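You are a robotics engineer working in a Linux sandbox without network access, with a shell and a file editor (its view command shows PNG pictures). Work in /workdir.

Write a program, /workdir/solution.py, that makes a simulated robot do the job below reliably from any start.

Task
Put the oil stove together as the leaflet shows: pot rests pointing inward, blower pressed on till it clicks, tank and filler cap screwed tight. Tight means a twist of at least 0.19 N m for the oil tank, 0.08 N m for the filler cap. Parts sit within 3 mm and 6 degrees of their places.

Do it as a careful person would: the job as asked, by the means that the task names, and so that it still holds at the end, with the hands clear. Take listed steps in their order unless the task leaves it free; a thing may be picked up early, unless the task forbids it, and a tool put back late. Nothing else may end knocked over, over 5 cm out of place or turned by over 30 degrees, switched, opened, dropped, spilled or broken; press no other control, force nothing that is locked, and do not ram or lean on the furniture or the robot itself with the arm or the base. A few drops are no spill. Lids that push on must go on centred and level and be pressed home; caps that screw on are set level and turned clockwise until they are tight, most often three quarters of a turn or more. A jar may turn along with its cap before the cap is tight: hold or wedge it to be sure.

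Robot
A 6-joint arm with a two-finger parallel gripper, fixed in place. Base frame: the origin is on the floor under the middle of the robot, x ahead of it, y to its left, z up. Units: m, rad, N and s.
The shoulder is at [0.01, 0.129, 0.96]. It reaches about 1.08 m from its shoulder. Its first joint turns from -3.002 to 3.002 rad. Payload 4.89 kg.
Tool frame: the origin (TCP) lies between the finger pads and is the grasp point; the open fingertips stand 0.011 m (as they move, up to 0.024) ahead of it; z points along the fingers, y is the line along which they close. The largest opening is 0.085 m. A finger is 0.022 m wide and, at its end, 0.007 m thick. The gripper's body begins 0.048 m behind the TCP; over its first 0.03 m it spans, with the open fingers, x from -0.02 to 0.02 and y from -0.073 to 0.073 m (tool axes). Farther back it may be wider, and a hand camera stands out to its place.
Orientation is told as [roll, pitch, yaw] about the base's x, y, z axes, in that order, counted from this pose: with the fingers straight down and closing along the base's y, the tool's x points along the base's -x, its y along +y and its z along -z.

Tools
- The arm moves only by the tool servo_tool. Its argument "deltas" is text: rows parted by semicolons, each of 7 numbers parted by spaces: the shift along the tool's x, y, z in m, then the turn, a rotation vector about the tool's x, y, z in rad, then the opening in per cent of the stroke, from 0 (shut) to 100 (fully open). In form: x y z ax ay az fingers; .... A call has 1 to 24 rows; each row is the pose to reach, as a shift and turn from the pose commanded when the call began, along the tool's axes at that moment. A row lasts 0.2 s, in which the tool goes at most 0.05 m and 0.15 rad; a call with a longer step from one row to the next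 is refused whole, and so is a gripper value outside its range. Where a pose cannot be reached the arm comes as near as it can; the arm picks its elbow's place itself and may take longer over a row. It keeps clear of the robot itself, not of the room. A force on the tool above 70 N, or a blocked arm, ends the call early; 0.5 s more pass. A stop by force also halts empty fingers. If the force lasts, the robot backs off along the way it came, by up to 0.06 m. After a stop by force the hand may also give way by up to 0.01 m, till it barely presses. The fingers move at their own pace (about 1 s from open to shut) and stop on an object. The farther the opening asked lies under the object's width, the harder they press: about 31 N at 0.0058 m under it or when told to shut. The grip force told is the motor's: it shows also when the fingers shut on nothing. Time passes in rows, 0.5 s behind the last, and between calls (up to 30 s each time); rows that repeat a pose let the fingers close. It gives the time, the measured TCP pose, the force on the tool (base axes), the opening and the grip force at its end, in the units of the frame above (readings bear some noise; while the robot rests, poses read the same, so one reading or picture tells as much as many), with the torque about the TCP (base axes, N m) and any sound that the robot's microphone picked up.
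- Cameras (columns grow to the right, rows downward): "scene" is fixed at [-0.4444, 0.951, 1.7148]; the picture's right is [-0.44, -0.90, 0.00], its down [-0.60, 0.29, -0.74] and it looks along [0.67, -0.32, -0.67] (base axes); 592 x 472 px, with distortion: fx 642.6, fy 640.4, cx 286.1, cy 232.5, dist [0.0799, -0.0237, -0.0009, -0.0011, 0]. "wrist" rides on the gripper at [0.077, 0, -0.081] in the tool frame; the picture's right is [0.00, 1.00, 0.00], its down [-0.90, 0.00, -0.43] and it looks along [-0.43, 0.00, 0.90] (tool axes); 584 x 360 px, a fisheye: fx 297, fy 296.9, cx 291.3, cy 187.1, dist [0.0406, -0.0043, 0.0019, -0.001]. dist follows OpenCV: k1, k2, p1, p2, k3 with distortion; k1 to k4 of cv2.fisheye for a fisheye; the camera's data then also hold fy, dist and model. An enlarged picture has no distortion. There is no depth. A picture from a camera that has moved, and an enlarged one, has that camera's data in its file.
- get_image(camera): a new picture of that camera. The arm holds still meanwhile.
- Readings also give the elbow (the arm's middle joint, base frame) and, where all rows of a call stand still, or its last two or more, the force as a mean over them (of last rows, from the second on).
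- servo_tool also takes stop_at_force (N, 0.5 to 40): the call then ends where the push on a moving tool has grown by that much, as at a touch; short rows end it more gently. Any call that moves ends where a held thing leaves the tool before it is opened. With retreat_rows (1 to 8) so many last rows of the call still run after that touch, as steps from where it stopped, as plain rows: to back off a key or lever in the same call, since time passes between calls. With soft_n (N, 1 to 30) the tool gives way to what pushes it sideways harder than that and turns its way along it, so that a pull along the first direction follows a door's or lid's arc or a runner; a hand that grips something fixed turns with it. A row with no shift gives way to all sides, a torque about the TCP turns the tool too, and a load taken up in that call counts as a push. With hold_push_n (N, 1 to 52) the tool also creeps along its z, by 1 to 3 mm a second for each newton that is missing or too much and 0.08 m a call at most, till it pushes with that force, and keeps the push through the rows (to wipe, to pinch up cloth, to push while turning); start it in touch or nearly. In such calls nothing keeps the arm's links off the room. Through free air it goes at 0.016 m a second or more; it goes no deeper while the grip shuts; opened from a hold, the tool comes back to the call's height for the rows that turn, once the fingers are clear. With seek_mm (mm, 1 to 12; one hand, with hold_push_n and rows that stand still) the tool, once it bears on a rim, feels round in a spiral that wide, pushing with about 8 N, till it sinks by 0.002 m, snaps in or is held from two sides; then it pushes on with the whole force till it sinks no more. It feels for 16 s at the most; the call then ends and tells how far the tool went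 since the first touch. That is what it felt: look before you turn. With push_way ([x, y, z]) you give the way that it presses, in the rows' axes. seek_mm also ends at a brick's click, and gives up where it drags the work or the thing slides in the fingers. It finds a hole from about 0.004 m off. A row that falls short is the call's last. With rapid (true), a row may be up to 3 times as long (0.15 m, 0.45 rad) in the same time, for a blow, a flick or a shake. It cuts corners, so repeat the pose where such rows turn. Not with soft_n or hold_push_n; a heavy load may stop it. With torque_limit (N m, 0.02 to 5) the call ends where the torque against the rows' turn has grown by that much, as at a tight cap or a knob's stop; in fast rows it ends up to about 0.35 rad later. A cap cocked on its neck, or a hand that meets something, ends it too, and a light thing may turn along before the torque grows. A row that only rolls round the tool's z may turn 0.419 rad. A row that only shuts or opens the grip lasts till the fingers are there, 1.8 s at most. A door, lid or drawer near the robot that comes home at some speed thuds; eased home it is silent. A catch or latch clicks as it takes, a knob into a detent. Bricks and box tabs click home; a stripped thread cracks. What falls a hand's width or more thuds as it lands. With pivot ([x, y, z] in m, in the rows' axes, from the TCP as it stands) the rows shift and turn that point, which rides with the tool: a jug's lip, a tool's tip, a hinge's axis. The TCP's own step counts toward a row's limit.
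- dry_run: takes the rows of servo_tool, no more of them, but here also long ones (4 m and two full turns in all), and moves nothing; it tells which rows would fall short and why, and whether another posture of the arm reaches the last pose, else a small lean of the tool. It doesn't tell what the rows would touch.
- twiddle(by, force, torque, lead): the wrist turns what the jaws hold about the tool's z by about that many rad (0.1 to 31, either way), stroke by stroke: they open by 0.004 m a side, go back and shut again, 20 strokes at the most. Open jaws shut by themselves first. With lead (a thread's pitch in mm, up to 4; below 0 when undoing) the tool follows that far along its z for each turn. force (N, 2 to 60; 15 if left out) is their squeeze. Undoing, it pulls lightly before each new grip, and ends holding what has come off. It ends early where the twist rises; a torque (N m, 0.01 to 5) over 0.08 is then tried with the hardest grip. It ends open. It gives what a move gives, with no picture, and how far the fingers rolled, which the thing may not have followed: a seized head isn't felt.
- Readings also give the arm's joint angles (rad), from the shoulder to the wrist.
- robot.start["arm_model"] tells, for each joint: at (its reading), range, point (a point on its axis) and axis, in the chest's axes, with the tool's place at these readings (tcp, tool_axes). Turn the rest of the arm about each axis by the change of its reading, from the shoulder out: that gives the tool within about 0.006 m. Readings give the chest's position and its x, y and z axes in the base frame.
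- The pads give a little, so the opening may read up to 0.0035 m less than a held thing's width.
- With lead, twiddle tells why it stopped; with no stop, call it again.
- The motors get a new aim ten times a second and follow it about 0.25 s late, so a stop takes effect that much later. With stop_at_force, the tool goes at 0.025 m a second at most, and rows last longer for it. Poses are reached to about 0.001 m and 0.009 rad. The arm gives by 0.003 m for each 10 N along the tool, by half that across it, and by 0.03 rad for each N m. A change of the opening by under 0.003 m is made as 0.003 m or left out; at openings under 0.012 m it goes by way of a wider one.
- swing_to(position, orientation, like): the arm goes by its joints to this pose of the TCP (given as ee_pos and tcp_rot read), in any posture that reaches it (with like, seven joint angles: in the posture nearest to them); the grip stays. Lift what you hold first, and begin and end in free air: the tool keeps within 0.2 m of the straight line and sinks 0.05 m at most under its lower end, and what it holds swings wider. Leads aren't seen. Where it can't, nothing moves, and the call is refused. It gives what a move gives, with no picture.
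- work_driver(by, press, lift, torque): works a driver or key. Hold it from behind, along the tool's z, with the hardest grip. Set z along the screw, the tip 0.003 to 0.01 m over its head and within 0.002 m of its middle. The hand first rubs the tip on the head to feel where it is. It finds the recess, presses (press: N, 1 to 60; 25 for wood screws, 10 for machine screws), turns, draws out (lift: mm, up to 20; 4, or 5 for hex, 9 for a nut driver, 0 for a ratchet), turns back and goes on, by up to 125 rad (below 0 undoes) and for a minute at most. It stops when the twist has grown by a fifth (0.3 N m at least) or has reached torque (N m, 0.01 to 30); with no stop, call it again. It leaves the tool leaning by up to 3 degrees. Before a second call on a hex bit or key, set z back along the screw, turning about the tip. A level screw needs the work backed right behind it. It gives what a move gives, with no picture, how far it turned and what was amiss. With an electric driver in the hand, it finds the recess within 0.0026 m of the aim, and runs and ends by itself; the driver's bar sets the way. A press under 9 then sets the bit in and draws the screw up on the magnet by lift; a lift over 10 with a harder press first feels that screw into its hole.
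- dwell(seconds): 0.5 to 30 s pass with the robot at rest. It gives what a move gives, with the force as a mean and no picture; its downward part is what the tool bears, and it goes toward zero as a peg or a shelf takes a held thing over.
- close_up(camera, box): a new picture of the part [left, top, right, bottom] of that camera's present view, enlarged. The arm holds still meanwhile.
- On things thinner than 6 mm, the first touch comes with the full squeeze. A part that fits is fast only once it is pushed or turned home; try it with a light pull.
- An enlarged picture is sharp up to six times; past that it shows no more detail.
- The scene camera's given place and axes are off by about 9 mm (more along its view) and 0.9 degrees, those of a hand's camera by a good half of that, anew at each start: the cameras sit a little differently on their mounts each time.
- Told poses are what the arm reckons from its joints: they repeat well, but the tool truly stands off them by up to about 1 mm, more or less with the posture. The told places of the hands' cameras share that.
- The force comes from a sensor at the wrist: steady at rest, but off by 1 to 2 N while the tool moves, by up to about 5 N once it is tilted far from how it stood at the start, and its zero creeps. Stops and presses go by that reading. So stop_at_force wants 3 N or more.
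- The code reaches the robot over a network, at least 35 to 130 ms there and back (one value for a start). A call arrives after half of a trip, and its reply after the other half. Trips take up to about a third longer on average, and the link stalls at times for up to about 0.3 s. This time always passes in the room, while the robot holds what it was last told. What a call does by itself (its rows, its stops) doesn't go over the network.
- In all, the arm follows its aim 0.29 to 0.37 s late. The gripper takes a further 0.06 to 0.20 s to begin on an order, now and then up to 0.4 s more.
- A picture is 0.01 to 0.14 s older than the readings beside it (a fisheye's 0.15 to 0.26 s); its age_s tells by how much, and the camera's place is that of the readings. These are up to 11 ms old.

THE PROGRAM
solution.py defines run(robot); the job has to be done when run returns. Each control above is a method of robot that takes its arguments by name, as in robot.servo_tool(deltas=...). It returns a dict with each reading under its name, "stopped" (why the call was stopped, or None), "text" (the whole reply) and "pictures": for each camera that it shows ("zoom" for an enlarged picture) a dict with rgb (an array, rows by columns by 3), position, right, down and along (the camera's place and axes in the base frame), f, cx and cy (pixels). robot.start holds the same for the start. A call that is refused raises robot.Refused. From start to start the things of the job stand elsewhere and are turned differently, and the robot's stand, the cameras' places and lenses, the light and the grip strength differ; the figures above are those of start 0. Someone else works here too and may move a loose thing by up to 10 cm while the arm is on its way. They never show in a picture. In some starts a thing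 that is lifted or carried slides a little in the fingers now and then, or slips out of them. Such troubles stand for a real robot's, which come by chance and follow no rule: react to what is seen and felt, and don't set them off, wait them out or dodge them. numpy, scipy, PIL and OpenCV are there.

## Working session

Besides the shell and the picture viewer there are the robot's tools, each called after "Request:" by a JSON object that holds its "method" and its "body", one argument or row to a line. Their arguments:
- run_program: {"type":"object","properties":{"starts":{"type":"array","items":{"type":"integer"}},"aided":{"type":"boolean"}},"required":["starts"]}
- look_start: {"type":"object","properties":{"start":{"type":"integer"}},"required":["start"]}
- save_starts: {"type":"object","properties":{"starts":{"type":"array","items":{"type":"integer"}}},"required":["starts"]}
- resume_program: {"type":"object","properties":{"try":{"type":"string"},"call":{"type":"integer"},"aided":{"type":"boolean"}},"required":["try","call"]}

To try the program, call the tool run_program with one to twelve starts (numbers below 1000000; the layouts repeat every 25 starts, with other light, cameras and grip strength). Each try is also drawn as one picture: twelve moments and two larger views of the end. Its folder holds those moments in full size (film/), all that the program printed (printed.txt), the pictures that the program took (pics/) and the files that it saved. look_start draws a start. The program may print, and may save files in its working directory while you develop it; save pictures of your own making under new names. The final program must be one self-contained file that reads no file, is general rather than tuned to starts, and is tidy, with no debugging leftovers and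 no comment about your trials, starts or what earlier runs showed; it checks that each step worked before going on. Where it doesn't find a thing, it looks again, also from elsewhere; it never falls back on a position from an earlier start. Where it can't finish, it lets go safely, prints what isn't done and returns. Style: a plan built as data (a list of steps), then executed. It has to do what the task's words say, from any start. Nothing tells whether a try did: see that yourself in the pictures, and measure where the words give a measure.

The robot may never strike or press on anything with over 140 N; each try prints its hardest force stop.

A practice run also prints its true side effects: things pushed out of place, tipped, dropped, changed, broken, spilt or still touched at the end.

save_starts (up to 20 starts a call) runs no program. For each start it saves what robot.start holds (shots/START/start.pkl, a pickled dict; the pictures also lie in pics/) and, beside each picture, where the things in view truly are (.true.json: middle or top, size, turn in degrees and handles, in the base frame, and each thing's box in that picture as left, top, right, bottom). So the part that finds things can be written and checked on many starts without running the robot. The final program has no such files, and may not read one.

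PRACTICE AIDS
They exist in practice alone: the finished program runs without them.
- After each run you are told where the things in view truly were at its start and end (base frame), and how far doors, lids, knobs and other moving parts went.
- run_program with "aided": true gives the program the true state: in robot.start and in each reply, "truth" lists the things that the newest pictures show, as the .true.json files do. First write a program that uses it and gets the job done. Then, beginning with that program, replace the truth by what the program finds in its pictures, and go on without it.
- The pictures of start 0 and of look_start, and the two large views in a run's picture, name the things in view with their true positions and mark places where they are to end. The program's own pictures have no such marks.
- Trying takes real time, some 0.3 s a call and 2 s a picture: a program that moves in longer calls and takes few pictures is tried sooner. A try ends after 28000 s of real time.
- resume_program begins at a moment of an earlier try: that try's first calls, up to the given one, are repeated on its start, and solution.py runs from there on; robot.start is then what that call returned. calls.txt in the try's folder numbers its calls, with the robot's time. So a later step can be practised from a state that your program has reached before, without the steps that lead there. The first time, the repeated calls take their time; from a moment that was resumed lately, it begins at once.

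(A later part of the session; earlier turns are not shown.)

```bash
cd /workdir; cat src/90_job.py
```

```text
# ----------------------------------------------------------------------------------------- job

TRIES = 12
MOST_TURNS = 6


class Job:
    """Carries out the steps of the plan."""

    def __init__(self, robot):
        self.arm = Arm(robot)
        self.bench = Bench(self.arm.kinematics)
        self.planner = Planner(self.bench)
        self.hand = Hand(self.arm, self.bench)
        self.eyes = Eyes(robot, self.hand)
        self.troubles = (Setback, robot.Refused, ValueError, IndexError, cv2.error)  # bad pictures raise the last three
        self.step = PLAN[0]
        # One step for each kind of part that is yet to be checked for staying within reach.
        self.unchecked = set({step.part: step for step in PLAN}.values())
        self.doubted = set()        # the steps whose screwed part has been taken again to make sure
        self.source = None          # where the newest part was taken from
        self.last_take = np.eye(4)  # the tool's pose there
        self.hanging = 0.0          # the upward force on the tool while that part hangs free over its seat

    def done(self, step):
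        return any(thing.step is step for thing in self.bench.things)

    def free_seats(self, step):
        carriers = [thing for thing in self.bench.named(step.onto) if thing.step or thing.name == "base"]
        taken = [thing.pose[:3, 3] for thing in self.bench.named(step.part) if thing.step]
        seats = [carrier.pose @ seat for carrier in carriers for seat in step.seats]
        return [seat for seat in seats if all(norm(seat[:3, 3] - place) > 0.01 for place in taken)]

    def seat_under(self, part, step):
        """The seat that a part has entered, if any."""
        for seat in self.free_seats(step):
            x, y, z = part.pose[:3, 3] - seat[:3, 3]
            if np.hypot(x, y) < 4 * MM and -5 * MM < z < step.entry - 2 * MM and lean(part.pose) < 8 * DEG:
                return seat
        return None

    # Single actions

    def grasp(self, part, move):
        part.pose, self.source, self.arm.grip = move.source, move.source, move.grip.opening
        self.last_take = part.pose @ move.grip.tool
        self.hand.travel(self.last_take @ shift(z=-move.grip.back), wary_within=0.1)
        self.eyes.see_loose(part)
        try:
            self.hand.take(part, move.grip)
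        except Setback:
            self.planner.mishaps.append((self.last_take, 1.7))
            raise

    def lift(self):
        """Raises the held part until all of it is seen to be off the bench; one that is held by its end swings down."""
        hand = self.hand
        for _ in range(5):
            if hand.lift():
                raise Setback(f"the {hand.release().name} is caught on something")
            with contextlib.suppress(Setback):
                self.eyes.see_held(self.eyes.look(), 0.6)
                if apply(hand.held.pose, hand.held.shape.corners)[:, 2].min() > self.bench.z + LIFT / 2:
                    return
        self.eyes.see_held(self.eyes.look())

    def pick_up(self, part, move, step, seats, rests):
        """Takes a part off the bench; returns its move, planned anew if it has shifted in the fingers."""
        self.grasp(part, move)
        self.lift()
        slid, swung = gap(move.grip.tool, self.hand.grip.tool)
        if slid > 8 * MM or swung > 8 * DEG:
            takes = {self.hand.grip: (0.0, move.source)}
            move = (self.planner.next_move(part, takes, seats, step, rests)
                    or self.planner.way_down(part, self.hand.grip, move.source))
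            log("replanned", move.final, move.grip.tool, move.goal)
        return move

    def set_down(self, goal):
        """Carries the held part to a pose on the bench, and lets go of it there."""
        hand = self.hand
        hand.travel(hand.holding(shift(z=LIFT) @ goal))
        with contextlib.suppress(Setback):
            self.eyes.see_held(self.eyes.look())
        hand.come_down(hand.holding(shift(z=LIFT) @ goal))
        hand.creep(hand.holding(shift(z=4 * MM) @ goal), 6, 4 * MM)
        hand.creep(hand.holding(shift(z=-4 * MM) @ goal), 4, 0.8 * MM)
        log("put down", hand.held.pose[2, 3] - goal[2, 3], self.arm.force)
        hand.held.pose = goal
        return hand.release()

    def drag_out(self, part):
        """Drags a part that the fingers cannot get round some way over the bench, and finds it again."""
        hand, self.arm.grip = self.hand, 0.0
        hand.travel(self.bench.kinematics.within_reach(shift(z=3 * LIFT) @ self.planner.dragging(part)[0]))
        self.eyes.see_loose(part)
        way = self.planner.dragging(part)
        hand.travel(shift(z=8 * MM) @ way[0])
        if hand.creep(shift(z=-4 * MM) @ way[0], 3, 1 * MM):
            hand.push([pose @ inv(way[0]) @ self.arm.pose for pose in way[1:]], 4)
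        log("dragged", way[0], way[-1], self.arm.pose, self.arm.force, tail(self))
        hand.withdraw()
        self.arm.set_grip(STROKE)
        self.eyes.look_for_things(part.centre, part.name, [])

    def line_up(self, step, carrier, seat):
        """Holds the part just over a seat of its carrier, by sight."""
        hand, grip, hover = self.hand, self.hand.grip, shift(z=step.entry + HOVER)
        for _ in range(4):
            view = self.eyes.look()
            self.eyes.see_held(view)
            if gap(grip.tool, hand.grip.tool)[1] > 15 * DEG:
                raise Setback(f"the {step.part} has swung in the fingers")
            if not self.eyes.see_carrier(carrier, [view]):
                raise Setback(f"the {carrier.name} is not where it was")
            distance, angle = gap(self.arm.pose, hand.holding(hover @ carrier.pose @ seat))
            if distance < 1.5 * MM and angle < 0.02:
                break
            hand.come_down(hand.holding(hover @ carrier.pose @ seat))
        self.hanging = self.arm.force[2]
        hand.home_in(hand.holding(shift(z=step.entry + 2.5 * MM) @ carrier.pose @ seat))

    def insert(self, step, goal, seek):
        """Lowers the held part onto its seat, feeling round for it if told to; returns whether it went in."""
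        hand = self.hand
        hand.creep(hand.holding(shift(z=-4 * MM) @ goal), 6, 1.5 * MM)
        log("inserted", inv(goal) @ hand.held.pose, self.arm.force)

        def is_in():
            return hand.held.pose[2, 3] - goal[2, 3] < ((THREAD + step.entry) / 2 if step.twist else 4 * MM)

        if not is_in():
            self.eyes.see_held(self.eyes.look())
        if not is_in():
            hand.push([self.arm.pose] * 6, 11)
            log("pushed", inv(goal) @ hand.held.pose, self.arm.force, tail(self))
        if not is_in() and seek:
            hand.push([self.arm.pose] * 2, 11, seek_mm=3)
            log("pushed seek", inv(goal) @ hand.held.pose, self.arm.force, tail(self))
        return is_in()

    def bring_to_seat(self, step, carrier, seat):
        self.hand.carry_over(shift(z=step.entry + HOVER) @ carrier.pose @ seat)
        for number in range(4):
            self.line_up(step, carrier, seat)
            if self.insert(step, carrier.pose @ seat, seek=number > 0):
                return
            self.hand.glide(self.hand.holding(shift(z=step.entry + HOVER) @ carrier.pose @ seat))
        raise Setback(f"the {step.part} does not go onto its seat")

    def press(self, step):
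        """Presses the held part home: in the fingers, and then from above if they cannot hold against it."""
        hand, self.arm.heard = self.hand, ""
        for force in np.array([0.4, 0.55, 0.7]) * step.press:
            if "snap" not in self.arm.heard:
                hand.push([self.arm.pose] * 6, force)
                log("press", force, hand.held.pose, self.arm.force, self.arm.heard)
        fast = hand.pull_holds(self.hanging)
        if not fast:
            hand.creep(shift(z=-10 * MM) @ self.arm.pose, 5, 1 * MM)
        part = hand.release()
        if not fast:
            self.arm.heard = ""
            hand.press_on(part, step.press)
            if "snap" not in self.arm.heard:
                raise Setback(f"the {part.name} has not clicked")

    def screw(self, step, move):
        """Turns the held part clockwise, stroke by stroke, until it is tight."""
        hand, part, resists, turned = self.hand, self.hand.held, False, 0.0
        seated = shift(z=move.goal[2, 3] - part.pose[2, 3]) @ part.pose
        grip = hand.turning_grip(seated)
        while turned < MOST_TURNS * 2 * np.pi:
            if not resists:
                resists = hand.wring(move.stroke, 1.5 * step.twist)
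                if not turned and not hand.pull_holds(self.hanging):
                    raise Setback(f"the thread of the {part.name} has not taken")
                hand.loosen()
            elif hand.tighten(move.stroke, 1.6 * step.twist + 0.06) > 1.3 * step.twist + 0.04:
                hand.back_off()
                return
            else:
                resists = False
            turned += max(hand.take_again(part, seated, grip), 1.0)
        raise Setback(f"the {part.name} does not get tight")

    # Steps

    def choose(self, step):
        """The part for a step and its next move, if any: the farthest of those that need the fewest rests."""
        parts = sorted((part for part in self.bench.named(step.part) if not part.step),
                       key=lambda part: (self.seat_under(part, step) is None, -norm(part.centre[:2])))
        seats = self.free_seats(step)
        if not parts or not seats:
            raise Setback(f"the {step.onto if parts else step.part} is not to be seen")
        for rests, part in itertools.product((0, 1, 2), parts):
            under, takes = self.seat_under(part, step), self.planner.takes(part, part.pose)
            if move := self.planner.next_move(part, takes, seats if under is None else [under], step, (rests,)):
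                if under is not None and move.final:
                    move.source = shift(z=part.pose[2, 3] - under[2, 3]) @ move.goal
                log("move", move.final, move.source, move.grip.tool, move.goal)
                return part, move
        return parts[0], None

    def fetch_early(self):
        """Brings in the parts that the growing stove would put out of the arm's reach."""
        for step in [step for step in PLAN if step in self.unchecked]:
            stove, seat = stove_before(step, self.bench.named("base")[0])
            later = Bench(self.bench.kinematics, self.bench.z, stove + self.bench.named("leaflet"))
            remote = [part for part in self.bench.named(step.part)
                      if not part.step and not Planner(later).takes(part, part.pose)]
            for part in remote:
                log("remote", part.name)
                if move := self.planner.next_move(part, self.planner.takes(part, part.pose), [seat], step, (1, 2)):
                    self.eyes.see_loose(self.set_down(self.pick_up(part, move, step, [seat], (1, 2)).goal))
            if not remote:
                self.unchecked.remove(step)

    def fetch(self, step):
        """Gets a part into the hand in a way that suits its seat; returns the move that is left to make."""
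        for _ in range(4):
            part, move = self.choose(step)
            if not move:
                self.drag_out(part)
                continue
            if move.final and self.seat_under(part, step) is not None:
                self.grasp(part, move)
                return move
            move = self.pick_up(part, move, step, self.free_seats(step), (0, 1, 2))
            if move.final:
                return move
            self.eyes.see_loose(self.set_down(move.goal))
        raise Setback(f"the {step.part} cannot be taken in a way that suits its seat")

    def attempt(self, step):
        self.fetch_early()
        move = self.fetch(step)
        part, carrier = self.hand.held, self.bench.named(step.onto)[0]
        seat = inv(carrier.pose) @ move.goal
        if self.seat_under(part, step) is None:
            self.bring_to_seat(step, carrier, seat)
        elif not step.twist:
            self.insert(step, move.goal, seek=True)
        if step.press:
            self.press(step)
        elif step.twist:
            self.screw(step, move)
        else:
            self.hand.release()
        if not (self.eyes.see_seated(part, carrier, seat, [self.eyes.look()])
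                or self.eyes.see_seated(part, carrier, seat, self.eyes.circle(part.centre, 0.16, FOUR_SIDES))):
            raise Setback(f"the {part.name} does not sit right")
        if step.twist and step not in self.doubted and (part.pose - carrier.pose @ seat)[2, 3] > 1.3 * MM:
            self.doubted.add(step)
            raise Setback(f"the {part.name} seems to stand high, and is tightened once more")
        part.step, part.seat = step, seat

    def let_go(self, step):
        """Leaves a held part on its seat or on the bench, and draws the hand back."""
        hand = self.hand
        if hand.held:
            with contextlib.suppress(Setback):
                self.eyes.see_held(self.eyes.look(), 0.6)
        if hand.held and self.seat_under(hand.held, step) is not None:
            hand.release()
        elif hand.held:
            self.set_down(self.planner.way_down(hand.held, hand.grip, self.source).goal)
        hand.withdraw()
        self.arm.set_grip(STROKE)

    def persist(self, title, action, remedy):
        """Tries an action until it works, with the remedy after each setback; returns whether it did."""
        for number in range(TRIES):
            try:
                if number:
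                    remedy()
                action(number)
                return True
            except self.troubles as trouble:
                print(f"{title}: {trouble}")
        return False

    def begin(self):
        return self.persist("first look", lambda number: self.eyes.get_bearings(55 if number else 40),
                            self.hand.withdraw)

    def do(self, step):
        def recover():
            point = self.arm.pose[:3, 3]
            self.planner.mishaps.append((self.last_take, 0.3))
            self.let_go(step)
            self.eyes.look_for_things(point, step.part, self.free_seats(step))

        log("==", step.title, clock(self)); save(self, "state%d.pkl" % PLAN.index(step))
        self.step = step
        return self.done(step) or self.persist(step.title, lambda number: self.attempt(step), recover)

    def inspect(self):
        """Looks the stove over from all sides; parts that are seen to be out of place count as not done."""
        def look_over():
            views = self.eyes.circle(self.bench.named("base")[0].centre + [0, 0, 0.05], 0.22, FOUR_SIDES)
            for part in [thing for thing in self.bench.things if thing.step]:
                showing = in_sight(part, views, self.bench.besides(part))
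                carrier = self.bench.named(part.step.onto)[0]
                if showing and not self.eyes.see_seated(part, carrier, part.seat, showing):
                    print(f"last look: the {part.name} does not sit right")
                    part.step = None

        log("== inspect", clock(self))
        self.persist("last look", lambda number: look_over(), self.hand.withdraw)
        return all(self.done(step) for step in PLAN)

    def finish(self):
        """Leaves the hand empty and clear of everything."""
        def set_down_here():
            if self.hand.held:
                self.hand.creep(shift(z=self.bench.z - self.arm.pose[2, 3]) @ self.arm.pose, 5, 4 * MM)
                self.hand.loosen()

        self.persist("letting go", lambda number: self.let_go(self.step), set_down_here)


def run(robot):
    job = Job(robot); JOB[0] = job
    if job.begin():
        for _ in range(2):
            if not all(job.do(step) for step in PLAN) or job.inspect():
                break
    job.finish()
    left = [step.title for step in PLAN if not job.done(step)]
    print("Not done: " + "; ".join(left) if left else "The stove is put together.")
```

```bash
cd /workdir; cat src/80_hand.py; cat src/40_arm.py
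```

```text
# ---------------------------------------------------------------------------------------- hand

class Hand:
    """Moves the tool about the bench, with or without a part in its fingers."""

    def __init__(self, arm, bench):
        self.arm, self.bench = arm, bench
        self.held = None  # the part in the fingers
        self.grip = None  # the way in which it lies there

    def holding(self, pose):
        """The tool's pose when the held part has this one."""
        return pose @ self.grip.tool

    def follow(self, poses, **options):
        stopped = self.arm.follow(poses, **options)
        if self.held:
            self.held.pose = self.arm.pose @ inv(self.grip.tool)
            if "left the tool" in (stopped or "") or self.arm.opening < self.grip.width - 5 * MM:
                part, self.held = self.held, None
                self.bench.things.remove(part)
                log("lost", part.pose, stopped, self.arm.opening, self.arm.heard)
                raise Setback(f"the {part.name} slipped out of the fingers")
        return stopped

    def travel(self, goal, wary_within=0.0):
        """Takes the tool to a pose in free air, around everything; the wary last stretch ends at any touch."""
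        if not self.bench.kinematics.solve(goal)[1][0]:
            raise Setback("a pose is out of reach")
        finder = Pathfinder(self.bench, self.arm.grip, self.held, self.grip)
        way = (finder.carrying_route if self.held else finder.route)(self.arm.pose, goal)
        brisk = list(itertools.takewhile(lambda pose: gap(pose, goal)[0] >= wary_within, way))
        stopped = (self.follow(brisk)
                   or self.follow(resample([self.arm.pose, *way[len(brisk):]], 5 * MM, 0.1), stop_at_force=12))
        if stopped or gap(self.arm.pose, goal)[0] > 8 * MM:
            raise Setback(f"the arm was held up on its way ({stopped})")

    def carry_over(self, pose):
        """Carries the held part to just so high over a pose that it would touch nothing if it had slid."""
        poses = np.array([shift(z=rise * MM) @ pose for rise in range(0, 90, 10)])
        room = self.bench.room(spheres_at(poses, self.held.shape.spheres), self.bench.besides(self.held))
        self.travel(self.bench.kinematics.within_reach(self.holding(poses[np.argmax(room)])))

    def glide(self, goal):
        """A short straight move in free air."""
        stopped = self.follow(line(self.arm.pose, goal, 0.005, 0.06) + [goal], stop_at_force=20)
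        if stopped:
            raise Setback(f"the arm was held up ({stopped})")

    def come_down(self, goal):
        """Glides across to above a pose, and only then down to it."""
        height = self.arm.pose[2, 3] - goal[2, 3]
        if height > 5 * MM:
            self.glide(self.bench.kinematics.within_reach(shift(z=height) @ goal))
        self.glide(goal)

    def home_in(self, goal):
        """Takes out the arm's play: glides to the goal until the tool is measured to be there."""
        for _ in range(3):
            if gap(self.arm.pose, goal)[0] > 0.35 * MM:
                self.glide(goal)

    def creep(self, goal, force, step=2 * MM):
        """A slow straight move that ends at a touch; returns whether it did."""
        return bool(self.follow(line(self.arm.pose, goal, step), stop_at_force=force))

    def lift(self):
        """Raises the held part a little; returns whether it has caught on something."""
        way = Pathfinder(self.bench, self.arm.grip, self.held, self.grip).way_up(self.arm.pose)
        log("way up", (way[0] - self.arm.pose)[:3, 3] / MM)
        return bool(self.follow(resample([self.arm.pose, *way], 5 * MM, 0.1), stop_at_force=14))

    def push(self, poses, force, **options):
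        """Goes through the poses while pushing straight down."""
        return self.follow(poses, hold_push_n=force, push_way=(-self.arm.pose[2, :3]).tolist(), **options)

    def withdraw(self):
        """Draws the open fingers back and up from where they are."""
        for back, up in (0.03, 0), (0, 0.08):
            goal = self.bench.kinematics.within_reach(shift(z=up) @ self.arm.pose @ shift(z=-back))
            self.follow(line(self.arm.pose, goal, 0.015))

    def take(self, part, grip):
        """Goes on to a part from the stand-off and shuts the fingers on it."""
        self.glide(part.pose @ grip.tool @ shift(z=-grip.back))
        if self.creep(part.pose @ grip.tool, 6, 5 * MM):
            raise Setback(f"the fingers met something on the way to the {part.name}")
        self.held, self.grip = part, grip
        self.shut()

    def shut(self):
        self.arm.grip = max(self.grip.width - 10 * MM, 0)
        self.follow([self.arm.pose])
        if abs(self.arm.opening - self.grip.width) > 2 * MM:
            self.arm.rest()
        log("gripped", self.arm.opening, self.grip.width)
        if abs(self.arm.opening - self.grip.width) > 4 * MM:
            raise Setback(f"the {self.release().name} does not lie right between the fingers")

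    def loosen(self):
        part, self.held = self.held, None
        self.arm.set_grip(self.grip.opening)
        return part

    def back_off(self):
        """Draws the open fingers back until they are clear of the part that they held."""
        self.glide(self.bench.kinematics.within_reach(self.arm.pose @ shift(z=-self.grip.back)))

    def release(self):
        part = self.loosen()
        self.back_off()
        return part

    def pull_holds(self, hanging):
        """Tries with a light pull whether the held part is fast; hanging is the force as it hangs free."""
        height = self.arm.pose[2, 3]
        for _ in range(12):
            rise = np.clip((self.arm.force[2] - hanging + 6) * ARM_GIVE / 2, 1 * MM, 3 * MM)
            self.follow([shift(z=rise) @ self.arm.pose] * 3)
            log("pull", self.arm.force[2] - hanging, self.arm.pose[2, 3] - height)
            if self.arm.pose[2, 3] > height + 4 * MM:
                break
            if self.arm.force[2] < hanging - 5:
                return True
        return False

    def wring(self, angle, twist):
        """One clockwise stroke about the held part's axis under a light push; returns whether it met this twist."""
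        count = int(angle / 0.125) + 1
        poses = [about_vertical(self.held.pose[:3, 3], -angle * (index + 1) / count) @ self.arm.pose
                 for index in range(count)]
        stopped = self.push(poses + poses[-1:], 4, torque_limit=twist)
        log("wring", angle, self.held.pose, self.arm.force, self.arm.torque, (stopped or "")[:50])
        return bool(stopped)

    def twist_on(self, part):
        """The wrist's reading of the twist about a part's axis."""
        lever = self.arm.pose[:3, 3] - part.pose[:3, 3]
        return self.arm.torque[2] + np.cross(lever, self.arm.force)[2]

    def tighten(self, angle, twist):
        """Turns the held part on in small steps until it takes this twist, and opens; returns the twist it took."""
        part, slack = self.held, self.twist_on(self.held)
        for _ in range(int(min(angle, 1.0) / 0.025)):
            self.follow([about_vertical(part.pose[:3, 3], -0.025) @ self.arm.pose] * 2)
            loaded = self.twist_on(part)
            log("snug", loaded - slack)
            if loaded - slack > twist:
                break
        self.loosen()
        log("twist", loaded - self.twist_on(part), self.arm.heard)
        return loaded - self.twist_on(part)

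    def turning_grip(self, seated):
        """The grip for new strokes on the held part, whose pose this will be when it is screwed home.

        The palm stays off the part's top and the fingertips above its foot, so that neither rubs.
        """
        fingers = hand_spheres(self.grip.width)[0]
        tips = np.min(apply(self.arm.pose, fingers[:, :3])[:, 2] - fingers[:, 3]) - seated[2, 3]
        rise = np.clip(tips + 3 * MM, 3 * MM, 2 * self.held.shape.centre[2] - 12 * MM) - tips
        return Grip(self.held.name, inv(seated) @ shift(z=rise) @ self.arm.pose, self.grip.width)

    def take_again(self, part, pose, grip):
        """Turns the open fingers back round a part and grips it as if it had this pose; returns the angle."""
        back = (heading(pose) - heading(self.arm.pose @ inv(self.grip.tool)) + 0.2) % (2 * np.pi) - 0.2
        self.follow([about_vertical(pose[:3, 3], -left) @ pose @ grip.tool
                     for left in np.linspace(back, 0, int(abs(back) / 0.13) + 2)])
        self.home_in(pose @ grip.tool)
        log("again", inv(pose @ grip.tool) @ self.arm.pose, self.arm.force)
        self.held, self.grip = part, grip
        self.shut()
        return back

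    def press_on(self, part, force):
        """Presses on the top of a part with the shut fingertips."""
        fingers = hand_spheres(0.0)[0]
        tips = apply(self.arm.pose, fingers[:, :3] * [1, 0, 1])
        top = apply(part.pose, np.array([0, 0, part.shape.corners[:, 2].max()]))
        touch = shift(*top - tips[np.argmin(tips[:, 2])] + [0, 0, fingers[0, 3]]) @ self.arm.pose
        self.withdraw()
        self.arm.set_grip(0.0)
        self.travel(shift(z=LIFT) @ touch)
        if self.creep(shift(z=-5 * MM) @ touch, 5):
            self.push([self.arm.pose] * 8, force)
        self.glide(shift(z=LIFT) @ touch)

# ----------------------------------------------------------------------------------------- arm

STROKE = 0.085
ARM_GIVE = 0.3 * MM  # for each newton


def fingertip(opening):
    """How far the fingertips stand ahead of the TCP."""
    return -0.033 + np.sqrt(0.057 ** 2 - (opening / 2 - 0.0057) ** 2)


class Kinematics:
    """Closed-form kinematics of the arm in its elbow-up posture, for stacks of poses."""

    def __init__(self, start):
        model = start["arm_model"]
        joints = [0, 1, 3, 4, 5, 6]
        points = np.array(model["point"])[joints]
        self.origin = points[0] + start["chest position"]
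        self.range = np.array(model["range"])[joints] + [0.08, -0.08]
        self.range[4:] = (0.4, 2.48), (-2.85, 2.85)  # bent farther, the open fingers would meet the wrist
        across = np.array(model["axis"][1])
        offsets = np.diff(points, axis=0)
        aside = offsets @ across
        self.upper, self.fore = norm(offsets - np.outer(aside, across), axis=1)[1:3]
        self.forearm_aside, self.wrist_aside = aside[:3].sum(), aside[:4].sum()
        self.wrist = norm(offsets[4, :2])
        self.hand = norm(points[5] - model["tcp"]) + abs(offsets[4, 2])

    @staticmethod
    def wrist_axes(yaw, pitch, roll):
        return Rotation.from_euler("ZYX", np.c_[yaw, pitch, roll]).as_matrix()

    def solve(self, poses, margin=0.0):
        """Joint angles for these poses, and which of the poses are within reach, with this angle to spare."""
        poses = np.reshape(poses, (-1, 4, 4))
        along = poses[:, :3, 2]
        centre = poses[:, :3, 3] - self.hand * along - self.origin
        out = np.sqrt(np.maximum(norm(centre[:, :2], axis=1) ** 2 - self.wrist_aside ** 2, 1e-6))
        yaw = np.arctan2(centre[:, 1], centre[:, 0]) - np.arctan2(self.wrist_aside, out)
        ahead = along[:, 0] * np.cos(yaw) + along[:, 1] * np.sin(yaw)
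        aside = along[:, 1] * np.cos(yaw) - along[:, 0] * np.sin(yaw)
        pitch, roll = np.arctan2(-ahead, -along[:, 2]), np.arcsin(np.clip(aside, -1, 1))
        x, z = out - self.wrist * np.cos(pitch), centre[:, 2] + self.wrist * np.sin(pitch)
        cosine = (x * x + z * z - self.upper ** 2 - self.fore ** 2) / (2 * self.upper * self.fore)
        elbow = np.arccos(np.clip(cosine, -1, 1))
        shoulder = np.arctan2(x, z) - np.arctan2(self.fore * np.sin(elbow),
                                                 self.upper + self.fore * np.cos(elbow))
        rest = self.wrist_axes(yaw, pitch, roll).transpose(0, 2, 1) @ (poses @ FINGERS_DOWN)[:, :3, :3]
        angles = np.c_[yaw, shoulder, elbow, shoulder + elbow - pitch, np.pi / 2 - roll,
                       -np.arctan2(rest[:, 1, 0], rest[:, 0, 0])]
        within = ((angles > self.range[:, 0] + margin) & (angles < self.range[:, 1] - margin)).all(axis=1)
        # Turned far to a side, the upper arm would meet the robot's body; the sooner, the more it leans back.
        within &= yaw > np.interp(shoulder, [-0.4, 0, 1.2], [-1.2, -1.81, -2.0]) + margin
        within &= yaw < np.interp(shoulder, [-0.4, 0.05], [0.4, 2.1]) - margin
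        return angles, within & (x > 0.22) & (norm(poses[:, :2, 3] - self.origin[:2], axis=1) > 0.28)

    def within_reach(self, pose):
        """The nearest pose at the same height that the arm reaches."""
        if self.solve(pose)[1][0]:
            return pose
        outward = self.facing(pose[:3, 3])[:3, 0]
        turns = np.array([about_vertical(self.origin, angle) for angle in np.arange(-20, 21) * 0.03])
        shifts = np.array([shift(*outward * distance) for distance in np.arange(-75, 40) * 4 * MM])
        poses = np.reshape(turns[:, None] @ shifts @ pose, (-1, 4, 4))
        return poses[np.argmin(norm(poses[:, :3, 3] - pose[:3, 3], axis=1) - self.solve(poses)[1])]

    def facing(self, point):
        """The frame at a point whose x axis leads away from the robot."""
        x, y = point[:2] - self.origin[:2]
        return shift(*point) @ turn(z=np.arctan2(y, x))

    def links(self, angles):
        """Places of the elbow and the three wrist joints, and the poses of the tool."""
        yaw, shoulder, elbow, wrist, roll, spin = angles.T
        pitch, zero = shoulder + elbow - wrist, 0 * yaw
        first = np.c_[self.upper * np.sin(shoulder), zero + self.forearm_aside, self.upper * np.cos(shoulder)]
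        second = first + self.fore * np.c_[np.sin(shoulder + elbow), zero, np.cos(shoulder + elbow)]
        third = second + [0, self.wrist_aside - self.forearm_aside, 0]
        fourth = third + self.wrist * np.c_[np.cos(pitch), zero, -np.sin(pitch)]
        places = np.stack([first, second, third, fourth], axis=1)
        places = places @ self.wrist_axes(yaw, zero, zero).transpose(0, 2, 1) + self.origin
        poses = np.tile(np.eye(4), (len(angles), 1, 1))
        poses[:, :3, :3] = (self.wrist_axes(yaw, pitch, np.pi / 2 - roll) @ self.wrist_axes(-spin, zero, zero)
                            @ FINGERS_DOWN[:3, :3])
        poses[:, :3, 3] = places[:, 3] + self.hand * poses[:, :3, 2]
        return places, poses

    def can_follow(self, poses):
        """Whether the arm can go through these poses, which lie close together, without a jump."""
        angles, within = self.solve(poses)
        return within[1:-1].all() and abs(np.diff(angles, axis=0)).max() < 0.5

    def between(self, start, end, level):
        """Poses from start to end: all joints turn evenly, or, if level, as far as it keeps the tool's lean even."""
        poses = self.links(np.linspace(*self.solve([start, end])[0], 241))[1]
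        return tipped(poses, np.linspace(start[2, :3], end[2, :3], 241)) if level else poses

    def sweep(self, start, end, level):
        """Rows from start (left out) to end; level ones if they are asked for and within reach."""
        poses = self.between(start, end, level and self.can_follow(self.between(start, end, True)))
        steps = inv(poses[:-1]) @ poses[1:]
        effort = np.maximum(norm(steps[:, :3, 3], axis=1) / 0.04, norm(rotation_vector(steps), axis=1) / 0.12)
        effort = np.r_[0, np.cumsum(effort)]
        marks = np.linspace(0, effort[-1], int(effort[-1]) + 2)[1:-1]
        return [*poses[np.searchsorted(effort, marks)], end]


class Arm:
    """Moves the tool and keeps the newest readings."""

    def __init__(self, robot):
        self.robot = robot
        self.kinematics = Kinematics(robot.start)
        self.grip, self.heard = STROKE, ""
        self.note(robot.start)

    def note(self, reply):
        self.pose = shift(*reply["ee_pos"])
        self.pose[:3, :3] = Rotation.from_euler("xyz", reply["tcp_rot"]).as_matrix()
        self.pose = self.pose @ FINGERS_DOWN
        self.opening = reply["opening"]
        self.force = np.array(reply.get("mean force", reply["ft_force"]), float)
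        self.torque = np.array(reply["wrist_torque"], float)
        self.text = reply["text"]
        self.heard += "".join(row for row in reply["text"].splitlines() if row.startswith("heard"))
        return reply["stopped"] or ("out of reach" if "out of reach" in reply["text"] else None)

    def follow(self, poses, **options):
        """Takes the tool through these poses; returns why it stopped early, or None."""
        origin, percent = self.pose, float(np.clip(100 * self.grip / STROKE, 0, 100))
        for first in range(0, len(poses), 24):
            batch = poses[first:first + 24]
            steps = inv(origin) @ np.array(batch)
            rows = np.c_[steps[:, :3, 3], rotation_vector(steps), np.full(len(steps), percent)]
            deltas = "; ".join(" ".join(f"{value:.5f}" for value in row) for row in rows)
            stopped = self.note(self.robot.servo_tool(deltas=deltas, **options))
            if stopped:
                return stopped
            origin = batch[-1]
        return None

        self.grip = opening
        self.follow([self.pose])

    def rest(self, seconds=0.5):
        self.note(self.robot.dwell(seconds=seconds))
```

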